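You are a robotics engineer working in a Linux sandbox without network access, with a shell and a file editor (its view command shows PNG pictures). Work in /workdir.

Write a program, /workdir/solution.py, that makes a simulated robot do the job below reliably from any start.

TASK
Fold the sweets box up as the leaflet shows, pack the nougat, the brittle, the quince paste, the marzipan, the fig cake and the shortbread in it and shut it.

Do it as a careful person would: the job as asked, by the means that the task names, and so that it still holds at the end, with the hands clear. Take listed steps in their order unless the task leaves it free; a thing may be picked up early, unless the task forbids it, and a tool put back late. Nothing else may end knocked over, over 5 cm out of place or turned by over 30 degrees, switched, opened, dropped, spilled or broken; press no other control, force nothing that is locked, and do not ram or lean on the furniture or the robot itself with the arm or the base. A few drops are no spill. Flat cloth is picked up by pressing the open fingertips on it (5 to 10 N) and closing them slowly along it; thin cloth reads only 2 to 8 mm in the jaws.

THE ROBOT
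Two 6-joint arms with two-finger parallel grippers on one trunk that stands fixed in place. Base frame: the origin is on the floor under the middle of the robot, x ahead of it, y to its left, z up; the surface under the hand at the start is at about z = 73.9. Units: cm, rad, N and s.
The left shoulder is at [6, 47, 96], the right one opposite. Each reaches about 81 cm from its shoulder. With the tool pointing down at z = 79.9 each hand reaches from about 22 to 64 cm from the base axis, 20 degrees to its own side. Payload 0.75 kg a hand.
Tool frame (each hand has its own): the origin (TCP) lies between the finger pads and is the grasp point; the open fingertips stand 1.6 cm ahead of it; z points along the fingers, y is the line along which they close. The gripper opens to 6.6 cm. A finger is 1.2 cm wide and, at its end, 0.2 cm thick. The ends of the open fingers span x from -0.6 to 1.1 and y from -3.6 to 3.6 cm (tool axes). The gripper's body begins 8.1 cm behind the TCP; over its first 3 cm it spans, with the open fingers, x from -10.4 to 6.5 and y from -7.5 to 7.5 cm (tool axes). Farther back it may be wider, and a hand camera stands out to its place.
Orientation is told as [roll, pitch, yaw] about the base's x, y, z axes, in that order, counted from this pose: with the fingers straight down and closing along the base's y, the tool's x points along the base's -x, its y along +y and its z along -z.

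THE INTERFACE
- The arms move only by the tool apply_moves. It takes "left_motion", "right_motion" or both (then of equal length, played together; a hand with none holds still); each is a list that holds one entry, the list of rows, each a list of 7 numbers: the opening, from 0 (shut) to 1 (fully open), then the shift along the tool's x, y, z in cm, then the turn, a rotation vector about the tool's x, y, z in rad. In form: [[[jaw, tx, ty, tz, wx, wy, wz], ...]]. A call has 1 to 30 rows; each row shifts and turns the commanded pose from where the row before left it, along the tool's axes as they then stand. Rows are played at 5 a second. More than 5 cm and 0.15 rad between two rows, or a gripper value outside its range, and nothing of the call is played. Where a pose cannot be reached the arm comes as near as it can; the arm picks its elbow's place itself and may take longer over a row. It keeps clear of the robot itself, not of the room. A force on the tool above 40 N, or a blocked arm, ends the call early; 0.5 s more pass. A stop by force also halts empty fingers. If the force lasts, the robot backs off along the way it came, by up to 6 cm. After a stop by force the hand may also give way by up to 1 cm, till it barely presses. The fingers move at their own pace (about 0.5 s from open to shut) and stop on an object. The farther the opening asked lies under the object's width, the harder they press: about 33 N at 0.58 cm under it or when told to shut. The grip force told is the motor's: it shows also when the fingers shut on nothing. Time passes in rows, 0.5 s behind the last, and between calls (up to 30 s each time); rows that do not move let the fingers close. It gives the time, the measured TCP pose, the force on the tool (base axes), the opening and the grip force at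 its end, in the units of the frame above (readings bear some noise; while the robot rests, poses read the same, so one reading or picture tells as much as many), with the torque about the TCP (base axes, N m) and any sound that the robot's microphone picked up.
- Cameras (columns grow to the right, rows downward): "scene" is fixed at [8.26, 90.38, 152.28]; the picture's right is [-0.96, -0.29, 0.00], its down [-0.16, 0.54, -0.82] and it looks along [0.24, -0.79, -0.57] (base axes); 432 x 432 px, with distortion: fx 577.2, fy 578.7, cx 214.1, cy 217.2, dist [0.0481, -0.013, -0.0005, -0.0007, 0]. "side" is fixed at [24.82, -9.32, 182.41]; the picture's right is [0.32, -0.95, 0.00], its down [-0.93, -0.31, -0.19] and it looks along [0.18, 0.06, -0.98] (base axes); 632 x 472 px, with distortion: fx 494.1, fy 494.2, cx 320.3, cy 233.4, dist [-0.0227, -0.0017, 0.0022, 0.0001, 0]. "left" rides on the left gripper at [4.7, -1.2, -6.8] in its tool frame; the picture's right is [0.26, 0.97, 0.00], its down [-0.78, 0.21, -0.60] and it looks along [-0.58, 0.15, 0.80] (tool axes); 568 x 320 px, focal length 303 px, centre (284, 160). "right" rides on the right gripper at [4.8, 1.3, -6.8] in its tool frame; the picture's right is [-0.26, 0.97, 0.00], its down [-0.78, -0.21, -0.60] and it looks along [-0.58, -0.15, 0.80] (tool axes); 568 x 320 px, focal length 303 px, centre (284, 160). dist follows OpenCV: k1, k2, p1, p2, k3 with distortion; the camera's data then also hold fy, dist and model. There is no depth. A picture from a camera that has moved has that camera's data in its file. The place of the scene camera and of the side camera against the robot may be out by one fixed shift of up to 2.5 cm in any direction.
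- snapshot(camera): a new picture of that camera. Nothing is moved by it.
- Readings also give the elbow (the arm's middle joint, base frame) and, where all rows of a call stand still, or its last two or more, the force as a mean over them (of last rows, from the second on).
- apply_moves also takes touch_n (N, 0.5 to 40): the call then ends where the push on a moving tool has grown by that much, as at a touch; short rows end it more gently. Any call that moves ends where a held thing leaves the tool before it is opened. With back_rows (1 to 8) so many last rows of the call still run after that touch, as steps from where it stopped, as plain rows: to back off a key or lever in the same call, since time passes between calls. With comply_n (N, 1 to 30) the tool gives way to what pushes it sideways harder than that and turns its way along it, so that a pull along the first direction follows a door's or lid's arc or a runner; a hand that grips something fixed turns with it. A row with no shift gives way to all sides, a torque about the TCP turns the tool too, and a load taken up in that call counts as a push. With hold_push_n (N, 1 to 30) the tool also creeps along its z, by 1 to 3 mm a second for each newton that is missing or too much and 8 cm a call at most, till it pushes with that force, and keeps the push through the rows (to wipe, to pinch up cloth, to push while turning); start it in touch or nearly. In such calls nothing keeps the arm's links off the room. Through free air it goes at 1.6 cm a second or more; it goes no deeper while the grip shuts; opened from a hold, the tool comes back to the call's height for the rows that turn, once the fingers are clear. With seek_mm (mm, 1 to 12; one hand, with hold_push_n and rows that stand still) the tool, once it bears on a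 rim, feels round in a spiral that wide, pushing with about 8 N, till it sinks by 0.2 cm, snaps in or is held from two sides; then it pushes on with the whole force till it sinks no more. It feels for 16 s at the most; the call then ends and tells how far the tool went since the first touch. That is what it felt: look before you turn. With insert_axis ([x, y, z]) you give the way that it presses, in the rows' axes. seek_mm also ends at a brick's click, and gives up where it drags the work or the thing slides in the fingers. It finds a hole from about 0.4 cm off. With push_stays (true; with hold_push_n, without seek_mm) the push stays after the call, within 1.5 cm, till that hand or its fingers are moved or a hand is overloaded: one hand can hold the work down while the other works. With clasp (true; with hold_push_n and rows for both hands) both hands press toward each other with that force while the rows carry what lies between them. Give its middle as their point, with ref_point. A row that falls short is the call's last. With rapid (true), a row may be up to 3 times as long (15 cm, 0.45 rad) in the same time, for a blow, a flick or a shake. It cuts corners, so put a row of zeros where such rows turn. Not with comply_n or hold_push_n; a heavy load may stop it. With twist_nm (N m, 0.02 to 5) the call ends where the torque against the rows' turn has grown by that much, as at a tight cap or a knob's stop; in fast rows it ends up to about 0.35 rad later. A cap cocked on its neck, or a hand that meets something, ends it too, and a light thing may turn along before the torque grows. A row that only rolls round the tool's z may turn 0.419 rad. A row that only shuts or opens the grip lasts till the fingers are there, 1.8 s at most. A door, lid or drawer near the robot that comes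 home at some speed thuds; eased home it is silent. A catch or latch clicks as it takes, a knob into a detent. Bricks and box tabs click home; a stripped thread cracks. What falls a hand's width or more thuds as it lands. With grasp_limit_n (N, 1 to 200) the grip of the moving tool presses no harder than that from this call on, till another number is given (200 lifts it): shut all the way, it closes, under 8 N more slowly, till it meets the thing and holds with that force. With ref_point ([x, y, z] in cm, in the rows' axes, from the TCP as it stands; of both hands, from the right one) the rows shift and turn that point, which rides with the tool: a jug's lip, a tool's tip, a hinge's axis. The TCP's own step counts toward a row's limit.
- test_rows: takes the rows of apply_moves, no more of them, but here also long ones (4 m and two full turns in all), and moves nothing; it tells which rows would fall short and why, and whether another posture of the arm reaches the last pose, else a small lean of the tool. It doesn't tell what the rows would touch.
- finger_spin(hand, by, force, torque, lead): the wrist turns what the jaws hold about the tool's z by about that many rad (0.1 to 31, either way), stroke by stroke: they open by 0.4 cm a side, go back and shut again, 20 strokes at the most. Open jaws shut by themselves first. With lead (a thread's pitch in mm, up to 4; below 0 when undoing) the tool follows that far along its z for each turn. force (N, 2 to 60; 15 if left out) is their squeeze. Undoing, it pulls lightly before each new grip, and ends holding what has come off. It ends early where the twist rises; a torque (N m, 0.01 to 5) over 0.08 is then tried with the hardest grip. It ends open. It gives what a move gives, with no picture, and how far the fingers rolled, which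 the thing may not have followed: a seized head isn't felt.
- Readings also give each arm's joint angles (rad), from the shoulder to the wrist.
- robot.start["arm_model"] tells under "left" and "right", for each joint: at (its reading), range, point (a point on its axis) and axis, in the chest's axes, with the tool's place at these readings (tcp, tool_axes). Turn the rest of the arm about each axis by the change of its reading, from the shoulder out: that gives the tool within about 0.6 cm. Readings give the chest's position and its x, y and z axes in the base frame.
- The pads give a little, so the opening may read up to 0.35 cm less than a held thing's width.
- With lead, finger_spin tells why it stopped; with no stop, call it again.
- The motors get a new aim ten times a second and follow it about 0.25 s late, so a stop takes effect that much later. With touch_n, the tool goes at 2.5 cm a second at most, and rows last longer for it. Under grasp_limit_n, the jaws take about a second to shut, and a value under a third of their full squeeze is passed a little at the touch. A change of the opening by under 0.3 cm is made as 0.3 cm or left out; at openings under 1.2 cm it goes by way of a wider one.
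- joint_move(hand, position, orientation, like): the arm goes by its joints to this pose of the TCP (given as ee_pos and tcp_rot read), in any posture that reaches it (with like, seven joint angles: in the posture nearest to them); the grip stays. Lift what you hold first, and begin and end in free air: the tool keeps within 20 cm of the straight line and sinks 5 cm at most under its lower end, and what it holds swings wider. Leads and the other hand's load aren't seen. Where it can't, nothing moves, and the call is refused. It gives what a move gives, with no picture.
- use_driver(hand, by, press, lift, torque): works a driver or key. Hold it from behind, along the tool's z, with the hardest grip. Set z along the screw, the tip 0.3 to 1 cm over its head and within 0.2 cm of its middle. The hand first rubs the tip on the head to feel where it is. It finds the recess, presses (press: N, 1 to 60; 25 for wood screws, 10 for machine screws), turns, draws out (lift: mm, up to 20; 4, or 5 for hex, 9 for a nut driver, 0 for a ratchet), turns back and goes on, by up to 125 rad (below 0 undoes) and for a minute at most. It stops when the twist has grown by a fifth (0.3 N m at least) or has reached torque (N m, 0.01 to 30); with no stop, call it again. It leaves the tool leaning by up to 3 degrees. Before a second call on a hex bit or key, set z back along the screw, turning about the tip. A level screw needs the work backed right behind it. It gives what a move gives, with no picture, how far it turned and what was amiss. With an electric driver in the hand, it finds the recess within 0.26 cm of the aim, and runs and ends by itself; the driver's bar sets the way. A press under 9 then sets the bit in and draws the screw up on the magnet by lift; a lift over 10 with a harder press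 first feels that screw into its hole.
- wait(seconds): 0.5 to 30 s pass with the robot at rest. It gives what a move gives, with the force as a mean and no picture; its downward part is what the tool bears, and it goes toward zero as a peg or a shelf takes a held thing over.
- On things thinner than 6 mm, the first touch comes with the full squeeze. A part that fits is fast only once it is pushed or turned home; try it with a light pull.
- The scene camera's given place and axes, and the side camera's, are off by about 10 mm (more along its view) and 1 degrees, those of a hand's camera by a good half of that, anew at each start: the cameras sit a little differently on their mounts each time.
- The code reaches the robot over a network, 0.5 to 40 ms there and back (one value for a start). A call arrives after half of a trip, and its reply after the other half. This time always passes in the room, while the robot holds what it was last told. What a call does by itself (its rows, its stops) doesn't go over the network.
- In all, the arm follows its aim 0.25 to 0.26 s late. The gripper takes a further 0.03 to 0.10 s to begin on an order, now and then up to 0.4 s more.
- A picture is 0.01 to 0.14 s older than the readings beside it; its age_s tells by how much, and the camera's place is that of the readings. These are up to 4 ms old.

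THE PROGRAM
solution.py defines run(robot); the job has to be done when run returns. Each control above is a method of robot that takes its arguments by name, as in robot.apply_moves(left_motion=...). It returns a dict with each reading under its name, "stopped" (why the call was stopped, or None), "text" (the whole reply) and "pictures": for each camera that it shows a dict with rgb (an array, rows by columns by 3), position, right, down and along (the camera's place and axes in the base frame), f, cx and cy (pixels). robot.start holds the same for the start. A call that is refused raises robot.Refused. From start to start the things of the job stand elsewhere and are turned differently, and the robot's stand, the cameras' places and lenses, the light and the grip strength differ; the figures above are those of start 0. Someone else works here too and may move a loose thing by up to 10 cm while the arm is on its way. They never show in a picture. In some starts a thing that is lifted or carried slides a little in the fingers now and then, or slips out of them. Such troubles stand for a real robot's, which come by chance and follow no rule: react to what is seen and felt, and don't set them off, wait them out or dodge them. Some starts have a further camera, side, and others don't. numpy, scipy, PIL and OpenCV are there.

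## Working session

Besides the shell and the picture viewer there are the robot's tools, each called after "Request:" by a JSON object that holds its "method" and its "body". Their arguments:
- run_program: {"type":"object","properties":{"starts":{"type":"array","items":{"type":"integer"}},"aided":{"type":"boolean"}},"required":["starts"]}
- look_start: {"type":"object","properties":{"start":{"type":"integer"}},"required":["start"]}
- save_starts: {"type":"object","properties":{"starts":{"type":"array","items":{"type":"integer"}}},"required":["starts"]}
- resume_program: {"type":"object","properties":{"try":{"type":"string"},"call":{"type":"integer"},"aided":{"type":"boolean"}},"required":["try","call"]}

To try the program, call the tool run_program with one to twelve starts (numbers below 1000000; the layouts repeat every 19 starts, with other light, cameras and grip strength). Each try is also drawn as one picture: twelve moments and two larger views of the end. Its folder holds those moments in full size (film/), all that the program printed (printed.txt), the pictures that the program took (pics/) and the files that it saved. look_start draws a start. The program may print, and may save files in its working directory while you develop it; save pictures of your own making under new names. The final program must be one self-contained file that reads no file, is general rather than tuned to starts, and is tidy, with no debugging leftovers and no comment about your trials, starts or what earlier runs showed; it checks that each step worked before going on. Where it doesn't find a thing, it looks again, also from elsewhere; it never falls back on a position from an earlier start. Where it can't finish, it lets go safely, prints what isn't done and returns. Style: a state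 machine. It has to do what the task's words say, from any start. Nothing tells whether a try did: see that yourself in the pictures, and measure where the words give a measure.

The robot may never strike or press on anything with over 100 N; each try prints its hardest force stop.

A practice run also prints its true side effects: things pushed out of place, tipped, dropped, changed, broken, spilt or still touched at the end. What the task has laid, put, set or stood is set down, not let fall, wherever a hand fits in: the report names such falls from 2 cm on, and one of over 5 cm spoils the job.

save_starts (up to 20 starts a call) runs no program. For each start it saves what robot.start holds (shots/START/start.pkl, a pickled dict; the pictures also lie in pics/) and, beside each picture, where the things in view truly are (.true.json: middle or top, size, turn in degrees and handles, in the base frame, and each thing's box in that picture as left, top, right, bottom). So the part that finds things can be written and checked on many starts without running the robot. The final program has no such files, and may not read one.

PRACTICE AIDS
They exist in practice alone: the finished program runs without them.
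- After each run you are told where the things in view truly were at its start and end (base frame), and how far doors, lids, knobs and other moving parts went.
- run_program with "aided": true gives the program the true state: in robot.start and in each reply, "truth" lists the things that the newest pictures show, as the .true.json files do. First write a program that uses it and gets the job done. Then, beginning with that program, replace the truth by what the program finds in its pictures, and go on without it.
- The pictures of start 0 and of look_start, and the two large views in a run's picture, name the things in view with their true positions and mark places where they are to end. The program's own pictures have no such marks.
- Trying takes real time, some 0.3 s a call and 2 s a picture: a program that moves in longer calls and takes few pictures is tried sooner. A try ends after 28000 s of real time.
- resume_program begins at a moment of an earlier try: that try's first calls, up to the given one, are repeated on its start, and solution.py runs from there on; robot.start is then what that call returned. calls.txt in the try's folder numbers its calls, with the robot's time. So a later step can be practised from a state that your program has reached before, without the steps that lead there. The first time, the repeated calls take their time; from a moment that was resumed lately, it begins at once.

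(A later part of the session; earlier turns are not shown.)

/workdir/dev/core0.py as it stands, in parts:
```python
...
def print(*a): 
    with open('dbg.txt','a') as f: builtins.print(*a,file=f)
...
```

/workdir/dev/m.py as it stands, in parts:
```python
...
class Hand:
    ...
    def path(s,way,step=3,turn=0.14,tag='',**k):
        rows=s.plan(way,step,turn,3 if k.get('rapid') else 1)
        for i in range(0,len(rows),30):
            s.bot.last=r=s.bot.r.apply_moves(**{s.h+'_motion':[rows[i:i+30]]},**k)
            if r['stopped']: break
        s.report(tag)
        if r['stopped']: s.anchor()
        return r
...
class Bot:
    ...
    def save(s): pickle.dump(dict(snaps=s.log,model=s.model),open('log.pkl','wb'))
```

```bash
cd /workdir; cmp solution.py dev/good_114.py && echo same; ls -la --time-style=full-iso runs/114_start1042/ runs/114_start1036 | head -20; ls runs/114_start1036/pics | tail -50 | tr '\n' ' '; tail -110 runs/114_start1036/calls.txt | cut -c1-60 | paste - - - ; cat dev/offl.py
```

```text
same
runs/114_start1036:
total 1248
drwxr-xr-x   4 agent agent    4096 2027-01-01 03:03:27.343788383 +0000 .
drwxr-xr-x 166 agent agent    4096 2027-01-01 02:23:03.051699777 +0000 ..
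-rw-r--r--   1 agent agent   14909 1970-01-01 00:00:00.000000000 +0000 calls.txt
drwxr-xr-x   2 agent agent    4096 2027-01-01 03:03:27.295788382 +0000 film
-rw-r--r--   1 agent agent 1138844 1970-01-01 00:00:00.000000000 +0000 film.png
drwxr-xr-x   2 agent agent   12288 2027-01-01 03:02:40.363015322 +0000 pics
-rw-r--r--   1 agent agent     316 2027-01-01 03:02:50.072849893 +0000 printed.txt
-rw-r--r--   1 agent agent   88192 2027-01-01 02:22:09.119679815 +0000 solution.py

runs/114_start1042/:
total 1232
drwxr-xr-x   4 agent agent    4096 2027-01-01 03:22:07.715829332 +0000 .
drwxr-xr-x 166 agent agent    4096 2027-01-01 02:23:03.051699777 +0000 ..
-rw-r--r--   1 agent agent   22793 1970-01-01 00:00:00.000000000 +0000 calls.txt
drwxr-xr-x   2 agent agent    4096 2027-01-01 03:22:07.643829329 +0000 film
-rw-r--r--   1 agent agent 1116318 1970-01-01 00:00:00.000000000 +0000 film.png
drwxr-xr-x   2 agent agent   12288 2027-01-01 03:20:58.022481976 +0000 pics
-rw-r--r--   1 agent agent     694 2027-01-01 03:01:52.975784934 +0000 printed.txt
595_left.json 595_left.png 600_left.json 600_left.png 610_right.json 610_right.png 613_left.json 613_left.png 615_left.json 615_left.png 620_right.json 620_right.png 632_right.json 632_right.png 634_left.json 634_left.png 636_left.json 636_left.png 638_left.json 638_left.png 640_left.json 640_left.png 643_left.json 643_left.png 648_left.json 648_left.png 656_right.json 656_right.png 668_right.json 668_right.png 671_left.json 671_left.png 673_left.json 673_left.png 675_left.json 675_left.png 677_left.json 677_left.png 680_left.json 680_left.png 685_left.json 685_left.png 694_right.json 694_right.png 697_left.json 697_left.png 699_left.json 699_left.png 701_left.json 701_left.png 539 826.2 s joint_move	540 826.2 s snapshot	541 828.2 s joint_move
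542 829.1 s apply_moves	543 829.9 s apply_moves	544 830.6 s apply_moves
545 830.6 s snapshot	546 831.8 s apply_moves	547 838.5 s apply_moves
548 843.7 s apply_moves	549 844.4 s apply_moves	550 845.1 s apply_moves
551 846.6 s apply_moves	552 850.6 s apply_moves	553 851.4 s joint_move
554 851.4 s snapshot	555 852.5 s apply_moves	556 854.9 s joint_move
557 854.9 s snapshot	558 856.1 s joint_move	559 856.1 s snapshot
560 857.8 s joint_move	561 858.5 s apply_moves	562 860.4 s joint_move
563 862.1 s joint_move	564 862.1 s snapshot	565 863.2 s apply_moves
566 866.3 s joint_move	567 867.2 s apply_moves	568 867.9 s apply_moves
569 868.6 s apply_moves	570 871.0 s apply_moves	571 873.1 s apply_moves
572 873.9 s apply_moves	573 875.8 s apply_moves	574 877.3 s apply_moves
575 880.3 s joint_move	576 880.3 s snapshot	577 883.1 s joint_move
578 883.1 s snapshot	579 884.4 s joint_move	580 884.4 s snapshot
581 885.7 s joint_move	582 885.7 s snapshot	583 887.5 s joint_move
584 887.5 s snapshot	585 889.7 s joint_move	586 889.7 s snapshot
587 891.5 s joint_move	588 892.5 s apply_moves	589 893.2 s apply_moves
590 893.9 s apply_moves	591 893.9 s snapshot	592 895.1 s apply_moves
593 901.6 s apply_moves	594 903.1 s joint_move	595 904.6 s apply_moves
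596 906.5 s apply_moves	597 908.2 s joint_move	598 909.7 s joint_move
599 909.7 s snapshot	600 910.9 s apply_moves	601 913.9 s joint_move
602 914.8 s apply_moves	603 915.5 s apply_moves	604 916.2 s apply_moves
605 918.6 s apply_moves	606 920.5 s apply_moves	607 921.2 s apply_moves
608 923.2 s apply_moves	609 924.8 s apply_moves	610 927.8 s joint_move
611 927.8 s snapshot	612 929.1 s apply_moves	613 931.8 s joint_move
614 931.8 s snapshot	615 933.1 s joint_move	616 933.1 s snapshot
617 934.4 s joint_move	618 934.4 s snapshot	619 936.2 s joint_move
620 936.2 s snapshot	621 938.4 s joint_move	622 938.4 s snapshot
623 940.2 s joint_move	624 941.1 s apply_moves	625 942.0 s apply_moves
626 942.7 s apply_moves	627 942.7 s snapshot	628 943.9 s apply_moves
629 950.4 s apply_moves	630 955.1 s apply_moves	631 955.9 s apply_moves
632 956.6 s apply_moves	633 958.1 s apply_moves	634 961.9 s apply_moves
635 962.7 s joint_move	636 962.7 s snapshot	637 963.9 s apply_moves
638 966.5 s joint_move	639 966.5 s snapshot	640 967.8 s joint_move
641 967.8 s snapshot	642 969.1 s joint_move	643 969.1 s snapshot
644 970.7 s joint_move	645 971.4 s apply_moves	646 973.4 s joint_move
647 974.1 s joint_move	648 974.8 s joint_move	
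import sys,json,glob; sys.path.insert(0,'/workdir/dev')
from final import *
from PIL import Image
np.set_printoptions(precision=2,suppress=True,linewidth=200,legacy='1.25')
class H:
    def pose_at(s,j): return j
def camera(name='right'):
    c=Camera.__new__(Camera); c.hand=H(); sg=1 if name=='right' else -1
    c.place=vec(4.8,1.3*sg,-6.8); c.axes=np.array([[-.26*sg,.97,0],[-.78,-.21*sg,-.6],[-.58,-.15*sg,.8]]); u,_,v=np.linalg.svd(c.axes); c.axes=u@v
    c.focus,c.centre,c.shape=303.4,vec(283.5,159.5),(320,568); return c
def view(f,c):
    j=json.load(open(f[:-4]+'.json')); rgb=np.array(Image.open(f).convert('RGB')); A=np.array([j['right'],j['down'],j['along']]); R=A.T@c.axes; c.focus=j['f']
    if not hasattr(c,'grey'):
        on=cv2.erode(c.finger_mask(6.6),np.ones((41,41)))>0; c.grey=np.median(tints(rgb[on]),axis=0); c.card=c.grey+CARD_TINT
    return View(c,rgb,(vec(*j['position'])-TABLE-R@c.place,R),6.6)
if __name__=='__main__':
    c=camera(); vs=[view(f'/workdir/runs/111_start1003/pics/{n}_right.png',c) for n in (507,520,531,544,561,568)]; c.learn_card(vs)
    for v,w in zip(vs,((0,0),(0,0),(60,0),(60,60),(60,60),(60,60))):
        v.refresh(); b=Box(x=32.5,y=-14.5,yaw=15,**ROLLED_IN,**{'near back ear':91,'far back ear':91,'back wall':24,'lid':0,'far wing':w[0],'near wing':w[1]})
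        f=BoxFit(v,b,{'x':2,'y':2,'yaw':3,'back wall':8,'lid':30,'flap':20},(0.3,0.02)).by_area(400).by_edges()
        print(v.eye,round(f.quality,2),{k:round(x,1) for k,x in f.values().items()})
```

View /workdir/runs/114_start1039/film.png

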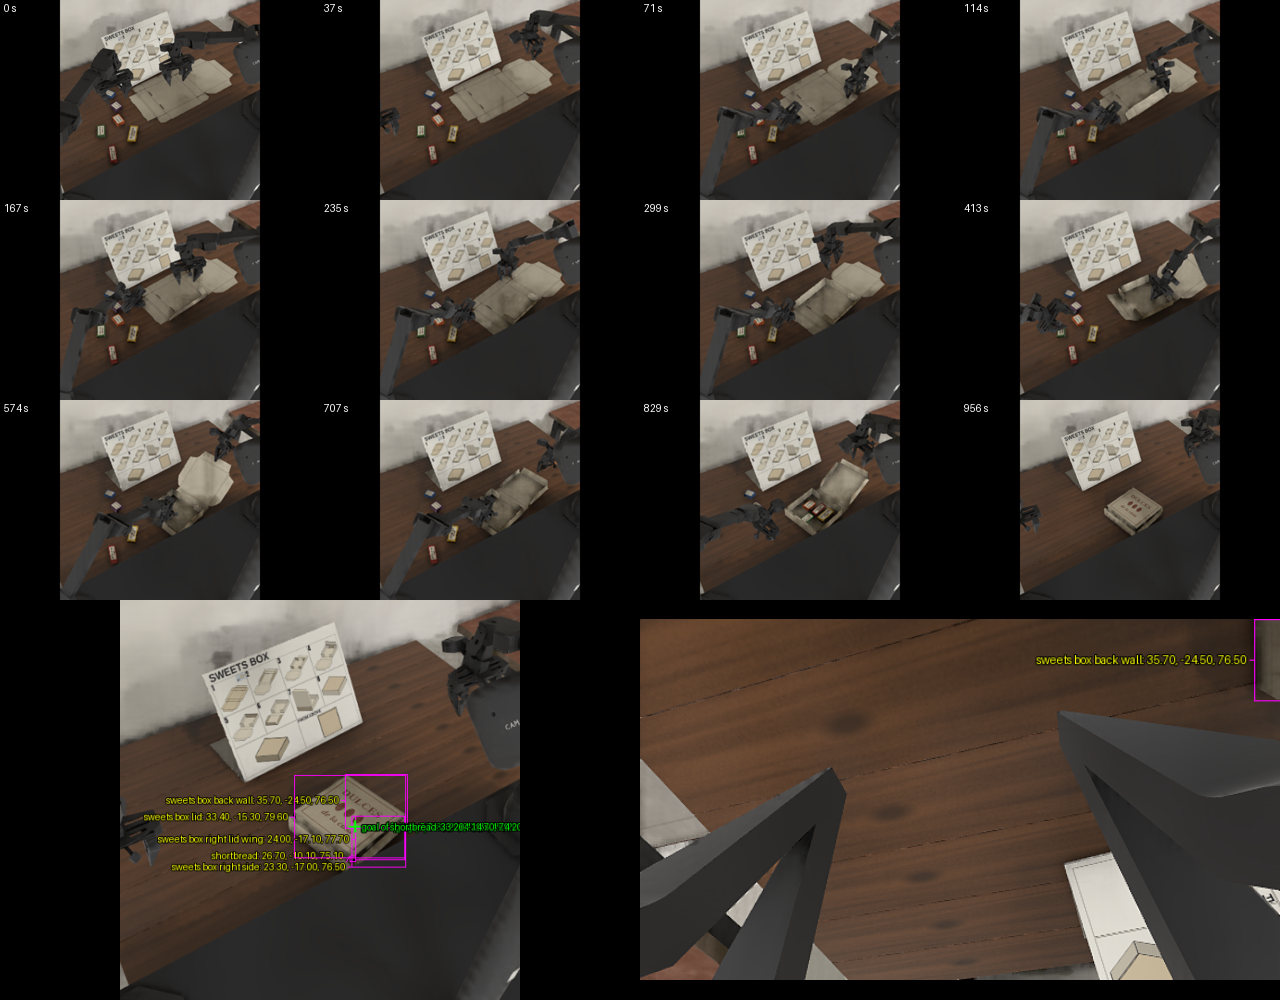

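View /workdir/runs/114_start1036/film.png

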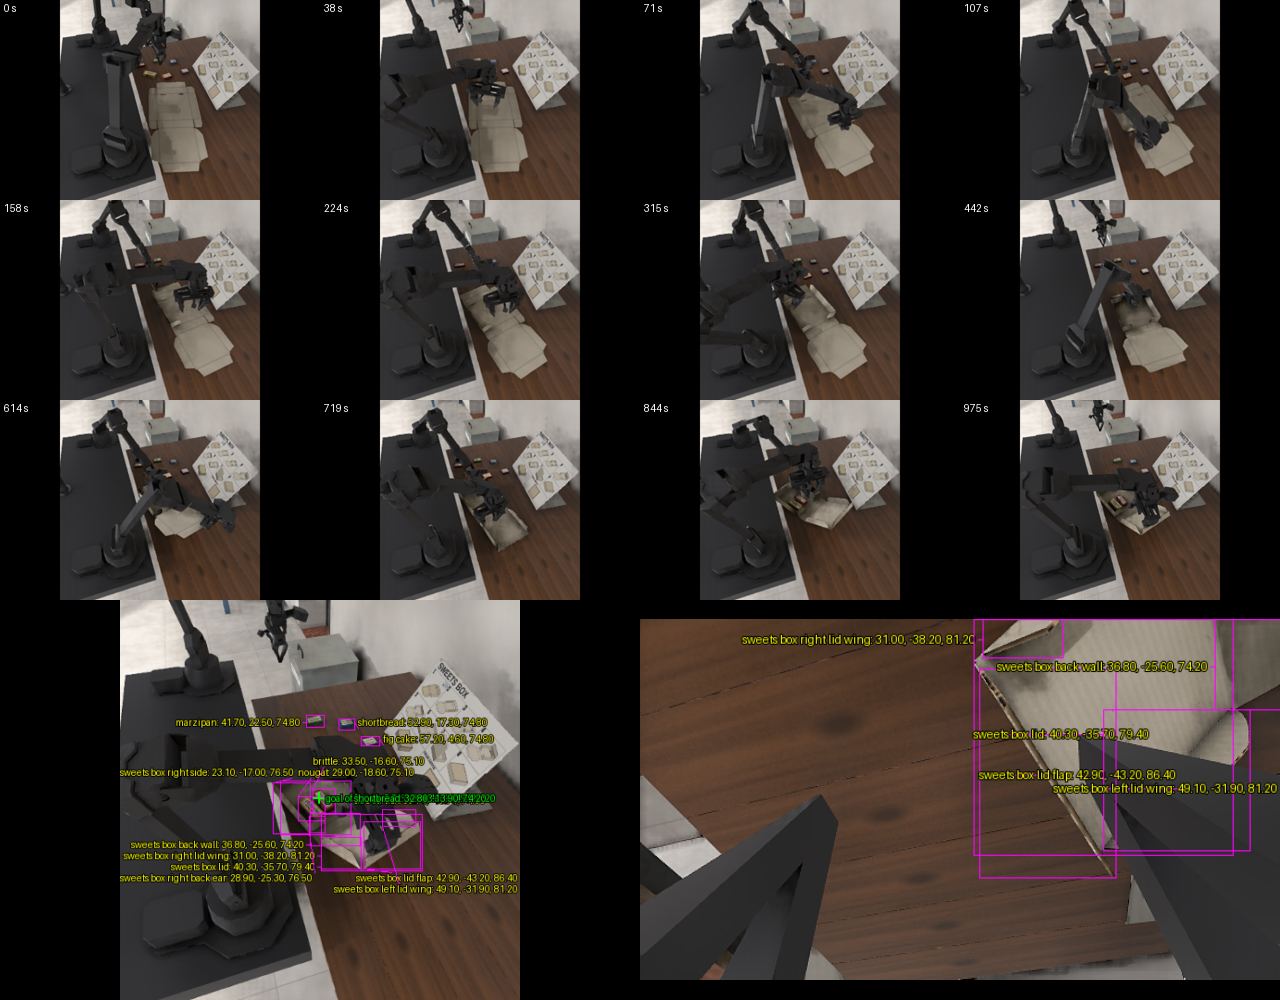

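```bash
cd /workdir && cmp solution.py dev/good_114.py && echo same && python3 -c "import ast;ast.parse(open('solution.py').read());print('ok')" && wc -l solution.py && ls runs | grep 114 && ls runs/114_start1038 runs/114_start1038/film && cat runs/114_start1036/printed.txt | tail -20 && grep -n "open(\|pickle\|np.load\|imread\|imwrite\|truth" solution.py
```

```text
same
ok
1840 solution.py
114_start1035
114_start1036
114_start1037
114_start1038
114_start1039
114_start1040
114_start1041
114_start1042
114_start1043
114_start1044
114_start1045
114_start1046
runs/114_start1038:
calls.txt
film
film.png
pics
printed.txt
solution.py

runs/114_start1038/film:
00_0s.png
01_38s.png
02_71s.png
03_111s.png
04_163s.png
05_234s.png
06_297s.png
07_413s.png
08_566s.png
09_698s.png
10_819s.png
11_935s.png
pack quince paste: the quince paste is not in the fingers
pack quince paste: the quince paste is not in its place
pack quince paste: the quince paste is not in the fingers
pack quince paste: the quince paste is not in its place
Not done: pack quince paste, pack marzipan, pack fig cake, pack shortbread, shut, check
```

View /workdir/runs/114_start1038/film.png

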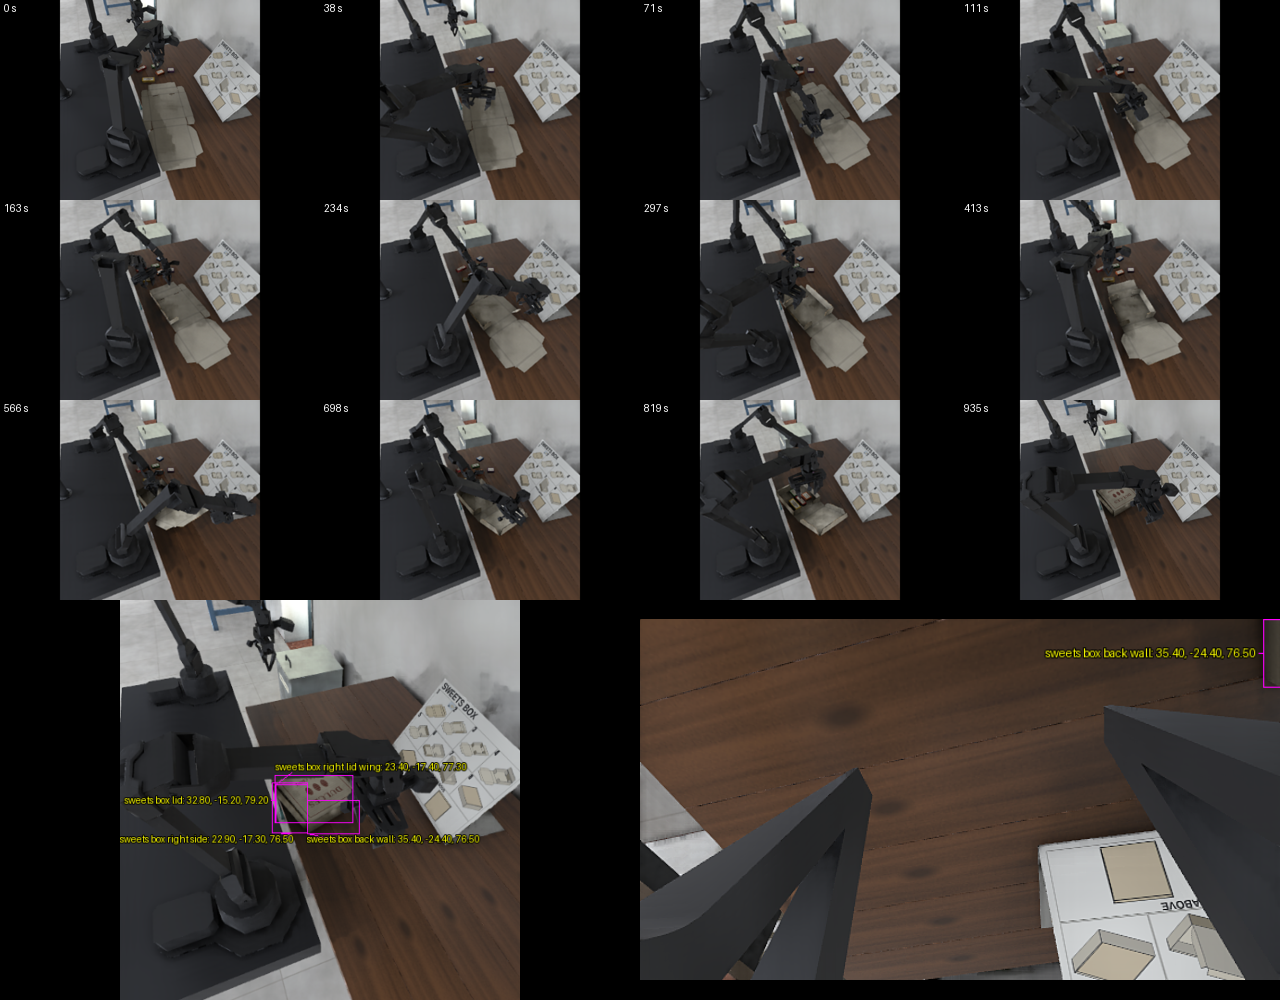

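View /workdir/runs/114_start1046/film.png

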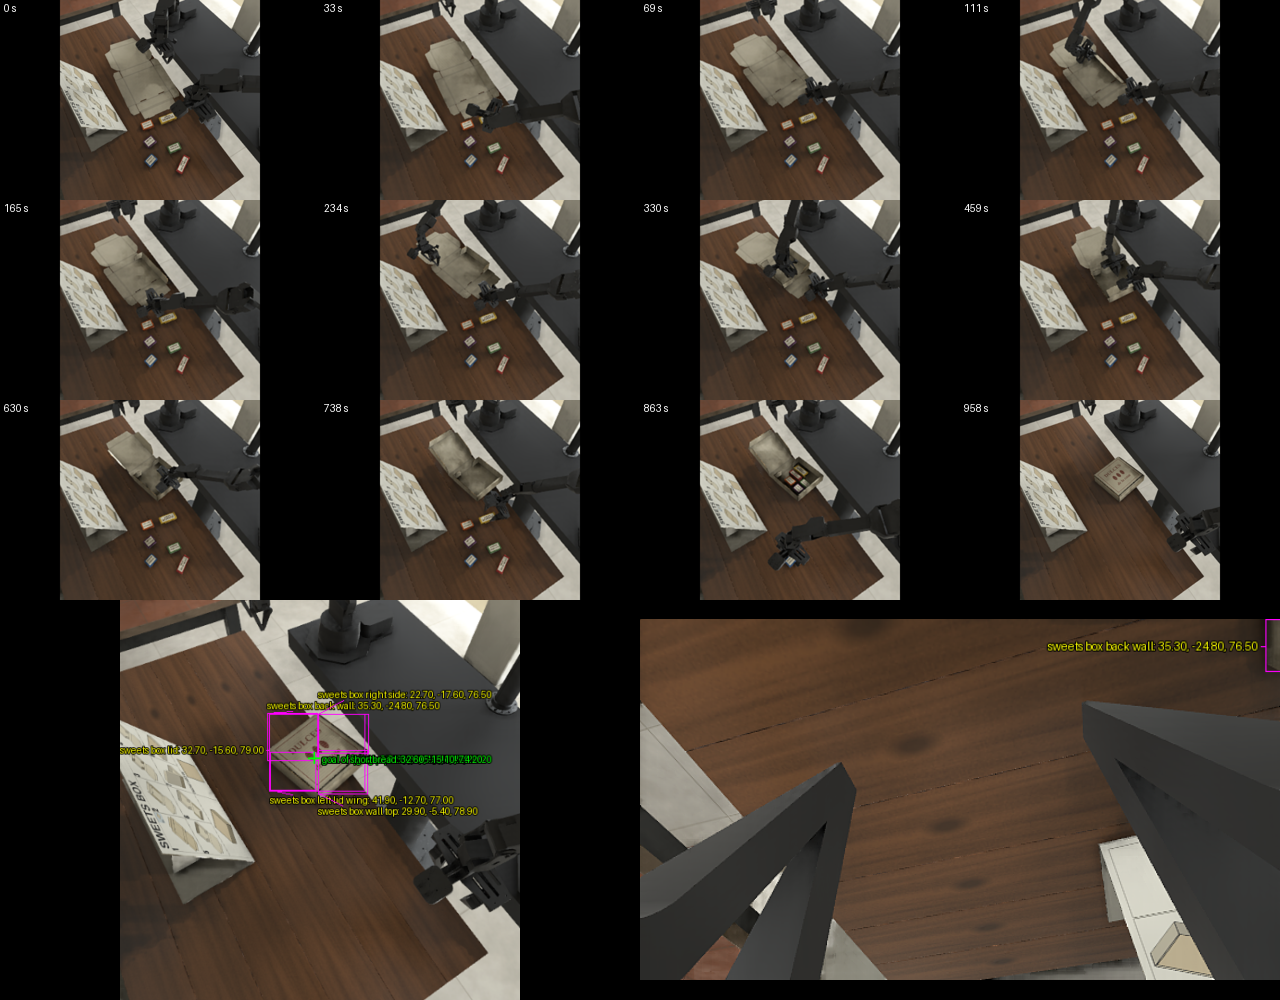

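```bash
cd /workdir && for s in 1038 1046; do echo $s; ls runs/114_start$s/pics/*.png | tail -24 | xargs -n1 basename | tr '\n' ' '; echo; done
python3 - <<'E'
from PIL import Image, ImageDraw
import glob,os
for s in (1038,1046):
    fs=sorted(glob.glob(f'runs/114_start{s}/pics/*.png'),key=lambda f:(int(os.path.basename(f).split('_')[0]),f))[-20:]
    W,H=400,226
    im=Image.new('RGB',(W*4,H*5))
    for i,f in enumerate(fs):
        p=Image.open(f).convert('RGB'); p.thumbnail((W,H))
        ImageDraw.Draw(p).text((3,3),os.path.basename(f),fill=(255,255,0))
        im.paste(p,((i%4)*W,(i//4)*H))
    im.save(f'dev/endsheet_{s}.png')
E
```

```text
1038
491_left.png 493_left.png 498_left.png 507_right.png 510_left.png 516_left.png 525_right.png 528_left.png 533_left.png 543_right.png 546_left.png 551_left.png 560_right.png 563_left.png 568_left.png 577_right.png 580_left.png 582_left.png 584_left.png 589_left.png 598_right.png 607_right.png 635_left.png 641_left.png 
1046
507_left.png 509_left.png 515_left.png 524_right.png 527_left.png 529_left.png 531_left.png 536_left.png 547_right.png 550_left.png 555_left.png 564_right.png 567_left.png 572_left.png 582_right.png 585_left.png 589_left.png 598_right.png 601_left.png 607_left.png 616_right.png 624_right.png 652_left.png 658_left.png 
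```

View /workdir/dev/endsheet_1038.png

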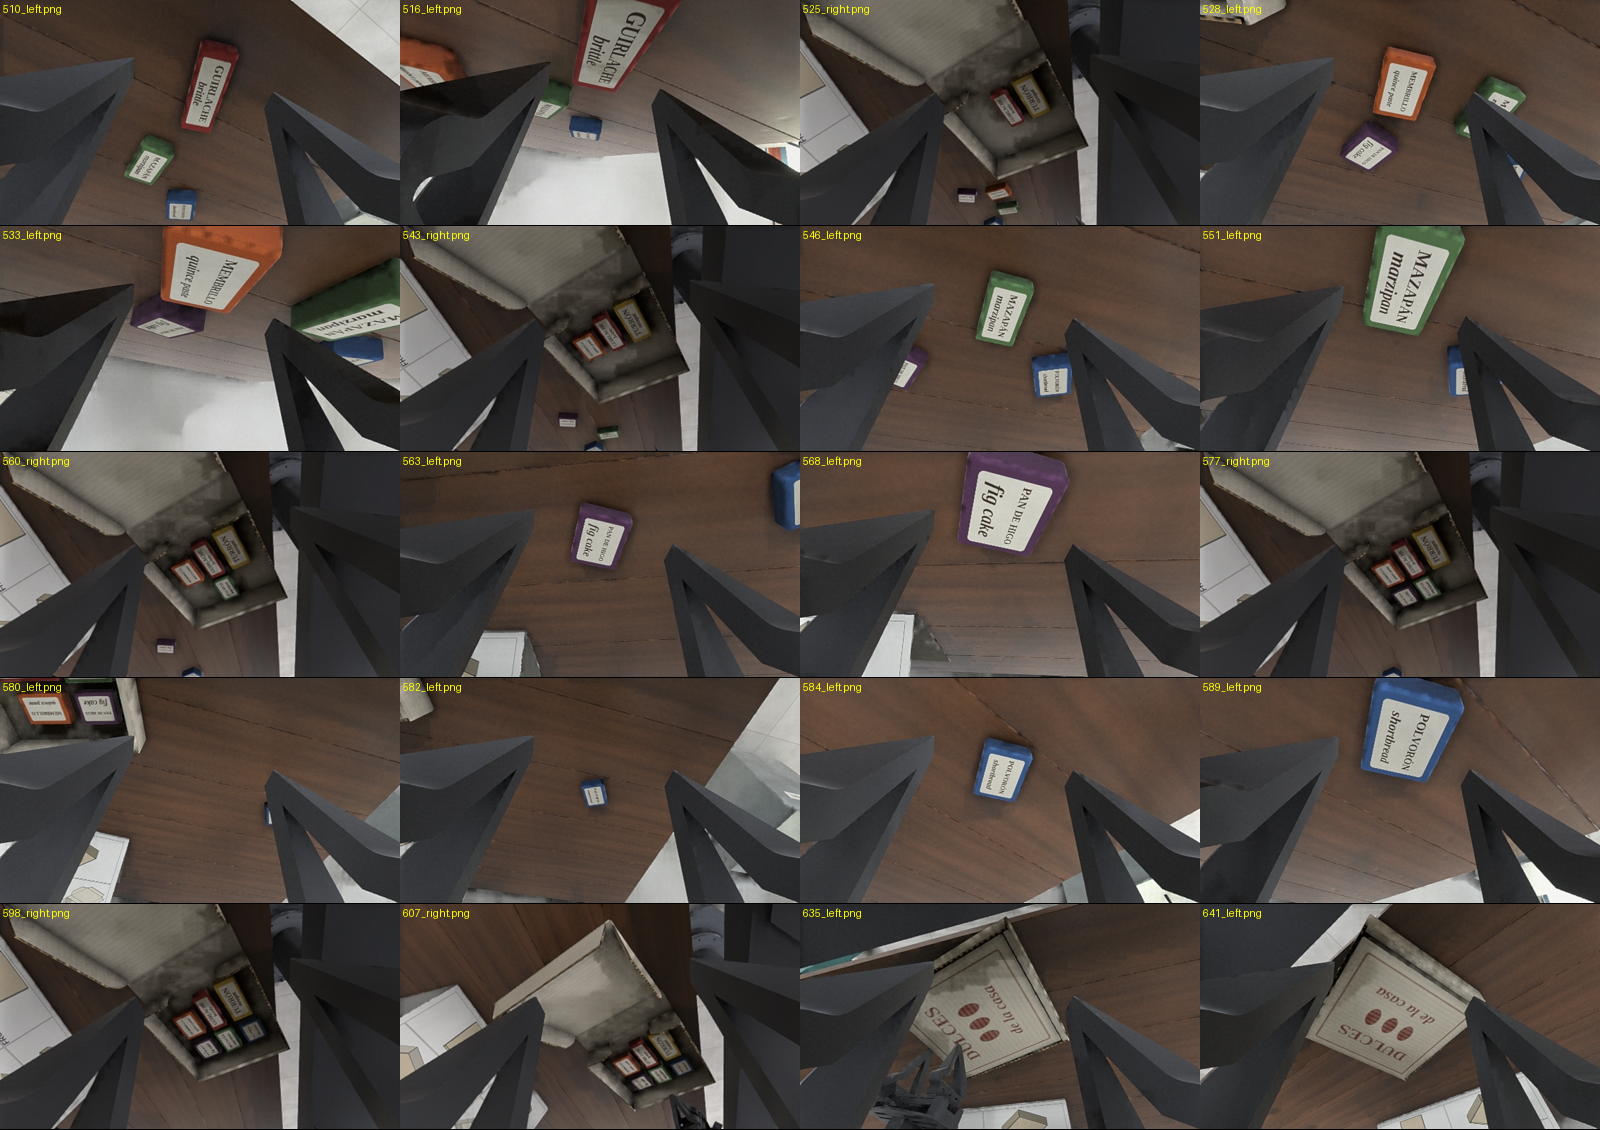

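View /workdir/dev/endsheet_1046.png

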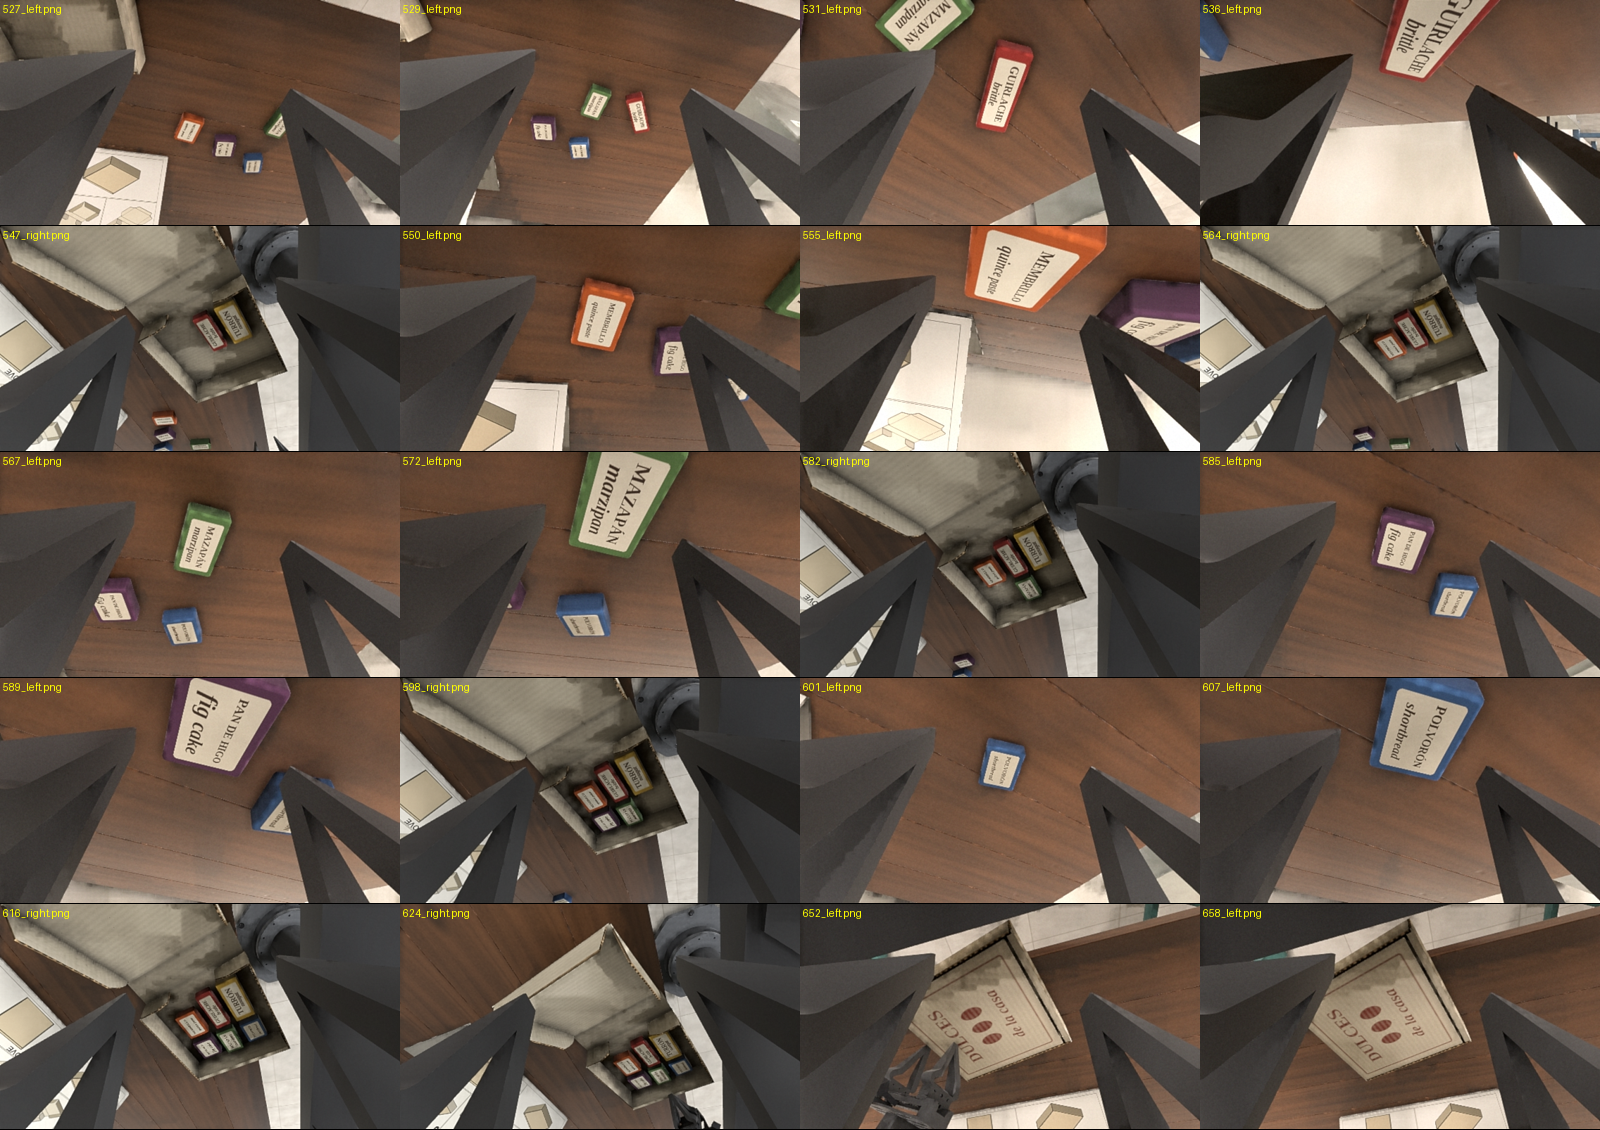

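```bash
cd /workdir && python3 - <<'E'
from PIL import Image, ImageDraw
import glob,os
def key(f): return (int(os.path.basename(f).split('_')[0]),f)
fs=sorted(glob.glob('runs/114_start1036/pics/*.png'),key=key)[-20:]
W,H=400,226
im=Image.new('RGB',(W*4,H*5))
for i,f in enumerate(fs):
    p=Image.open(f).convert('RGB'); p.thumbnail((W,H))
    ImageDraw.Draw(p).text((3,3),os.path.basename(f),fill=(255,255,0))
    im.paste(p,((i%4)*W,(i//4)*H))
im.save('dev/endsheet_1036.png')
im=Image.new('RGB',(568*3,320*4))
for i,s in enumerate(range(1035,1047)):
    f=sorted(glob.glob(f'runs/114_start{s}/pics/*.png'),key=key)[-1]
    p=Image.open(f).convert('RGB'); p.thumbnail((568,320))
    ImageDraw.Draw(p).text((3,3),f'{s} '+os.path.basename(f),fill=(255,255,0))
    im.paste(p,((i%3)*568,(i//3)*320))
im.save('dev/endsheet_all.png')
E
```

```text
(no output)
```

View /workdir/dev/endsheet_1036.png

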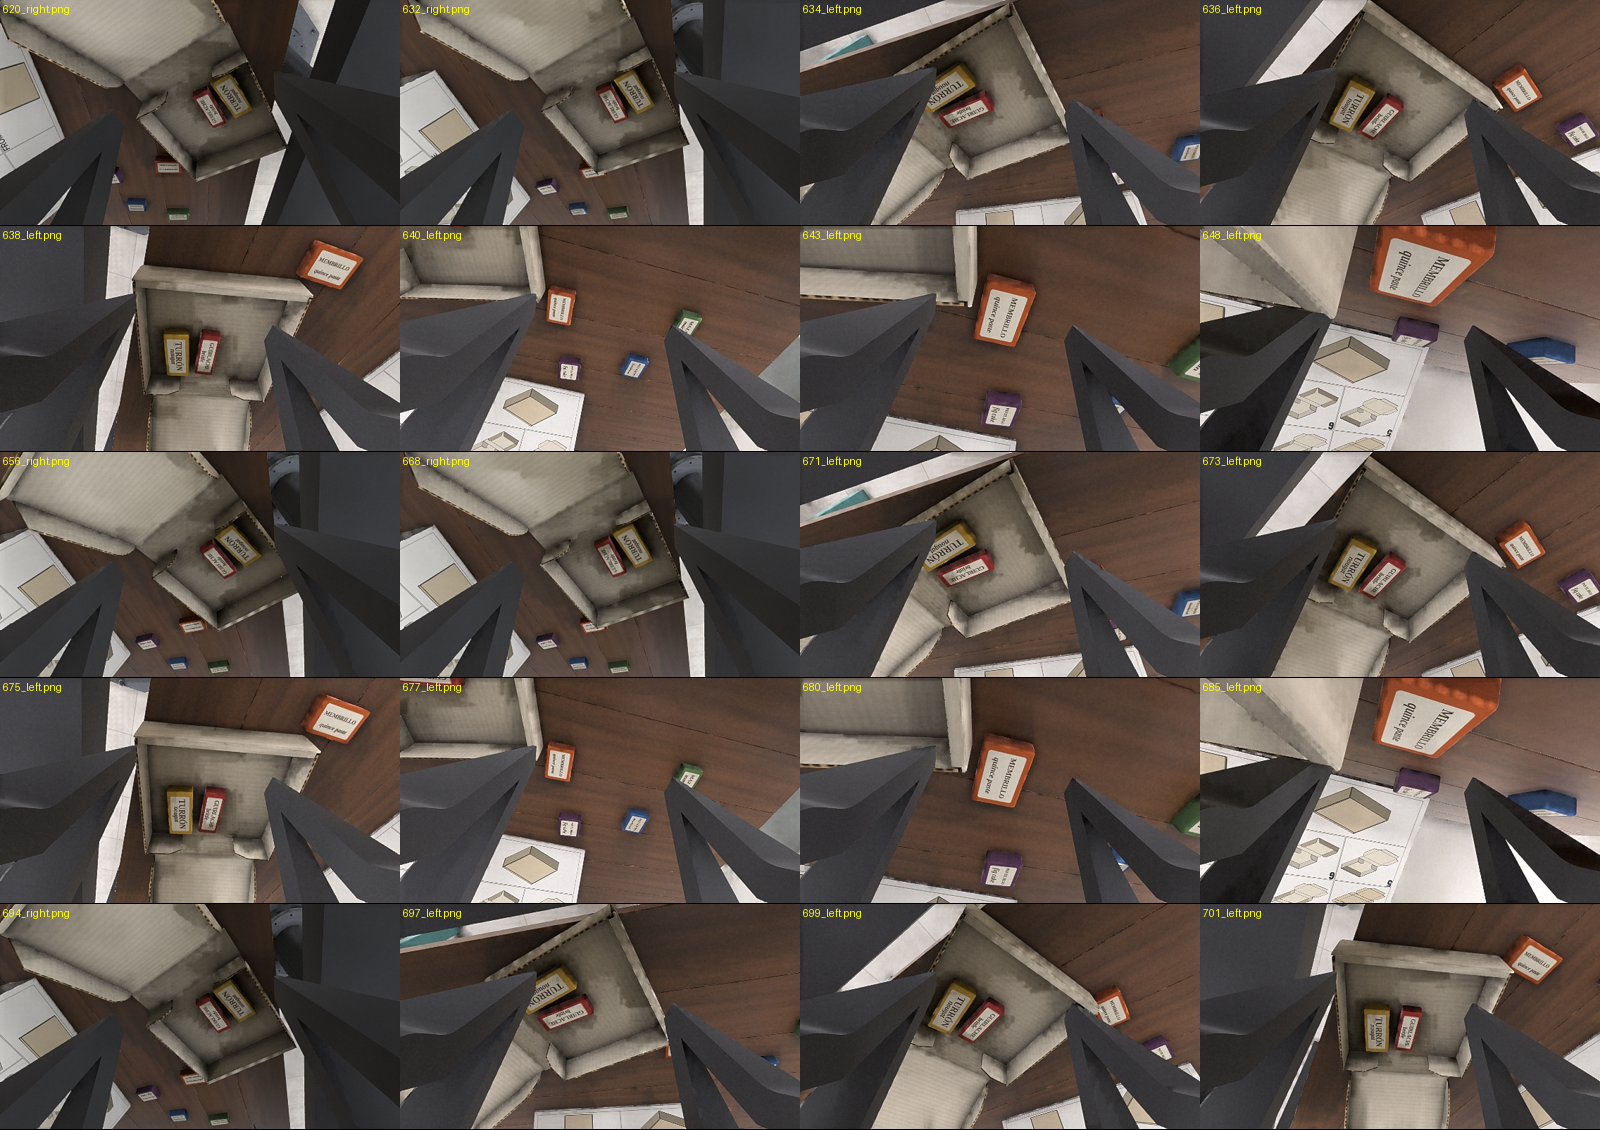

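View /workdir/dev/endsheet_all.png

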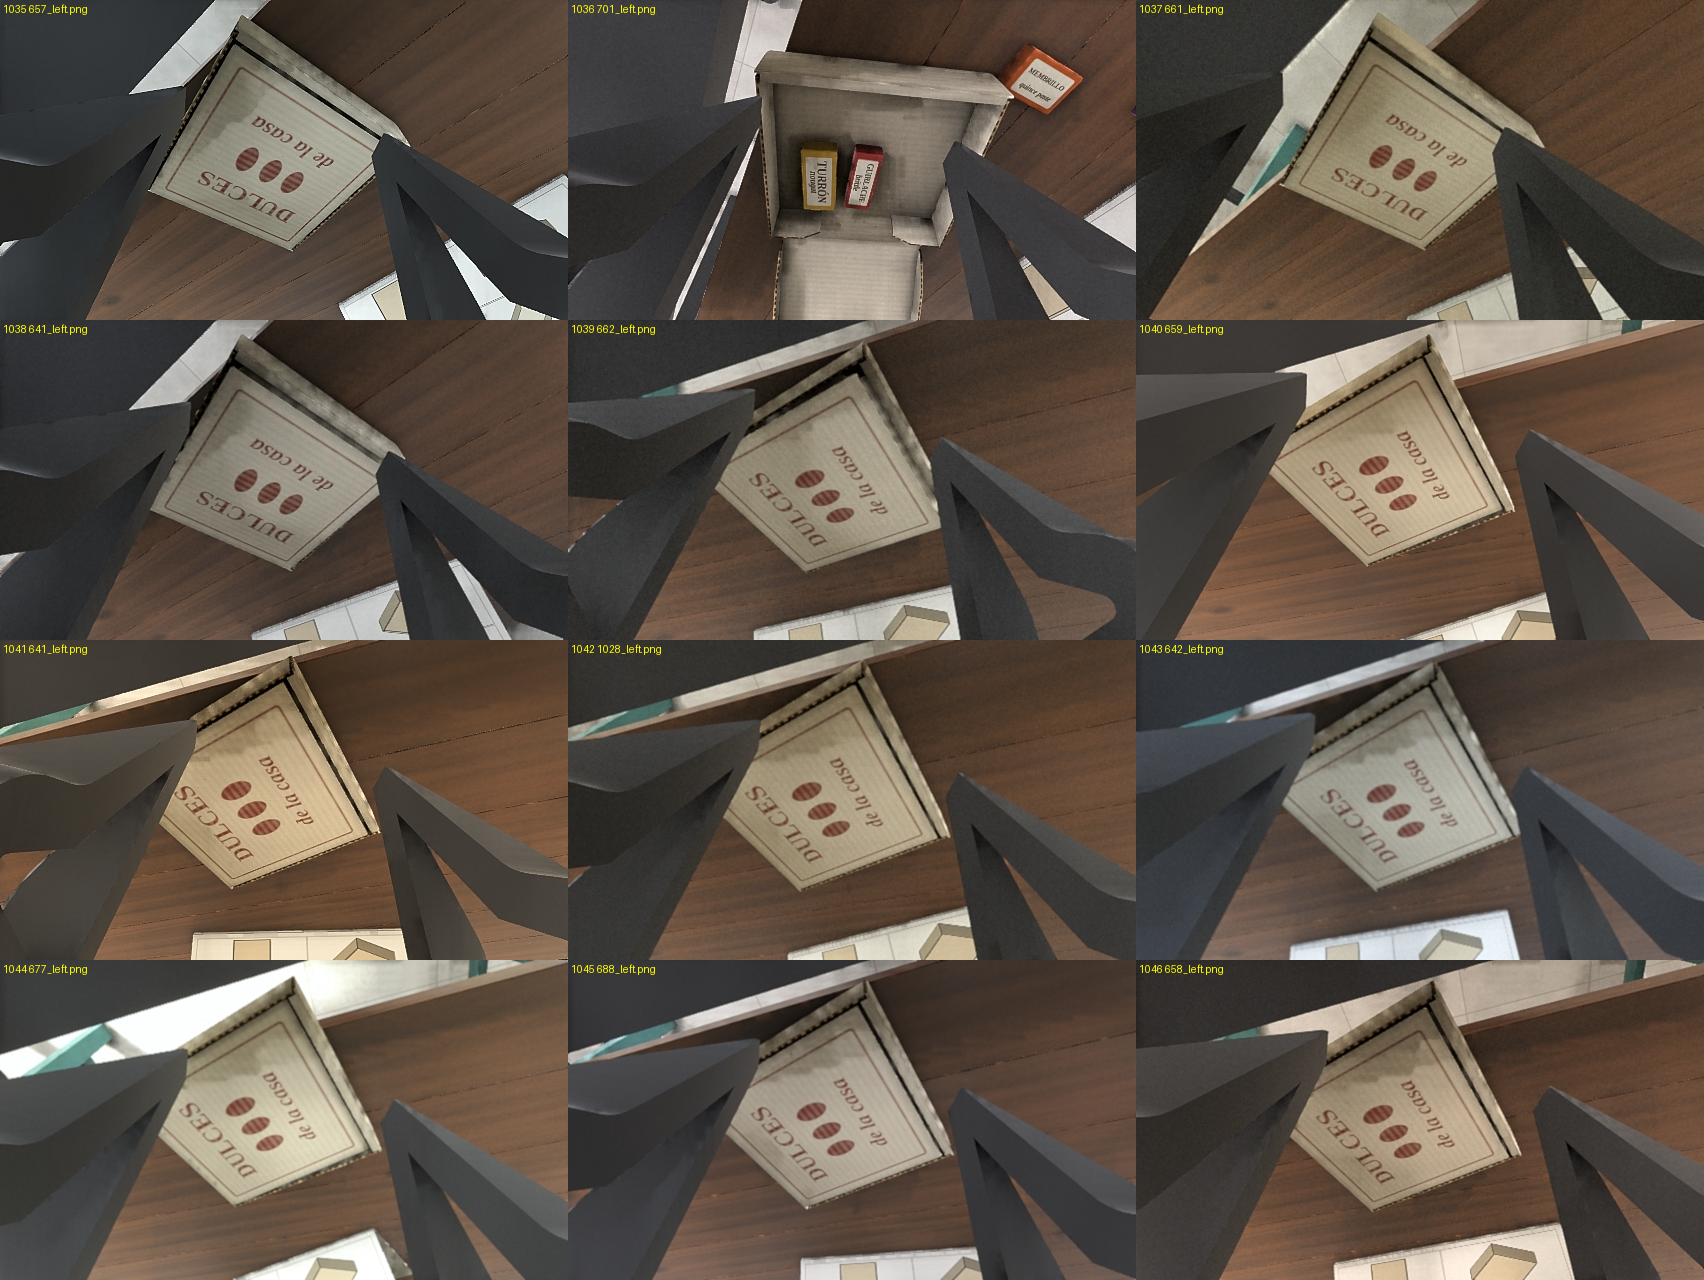

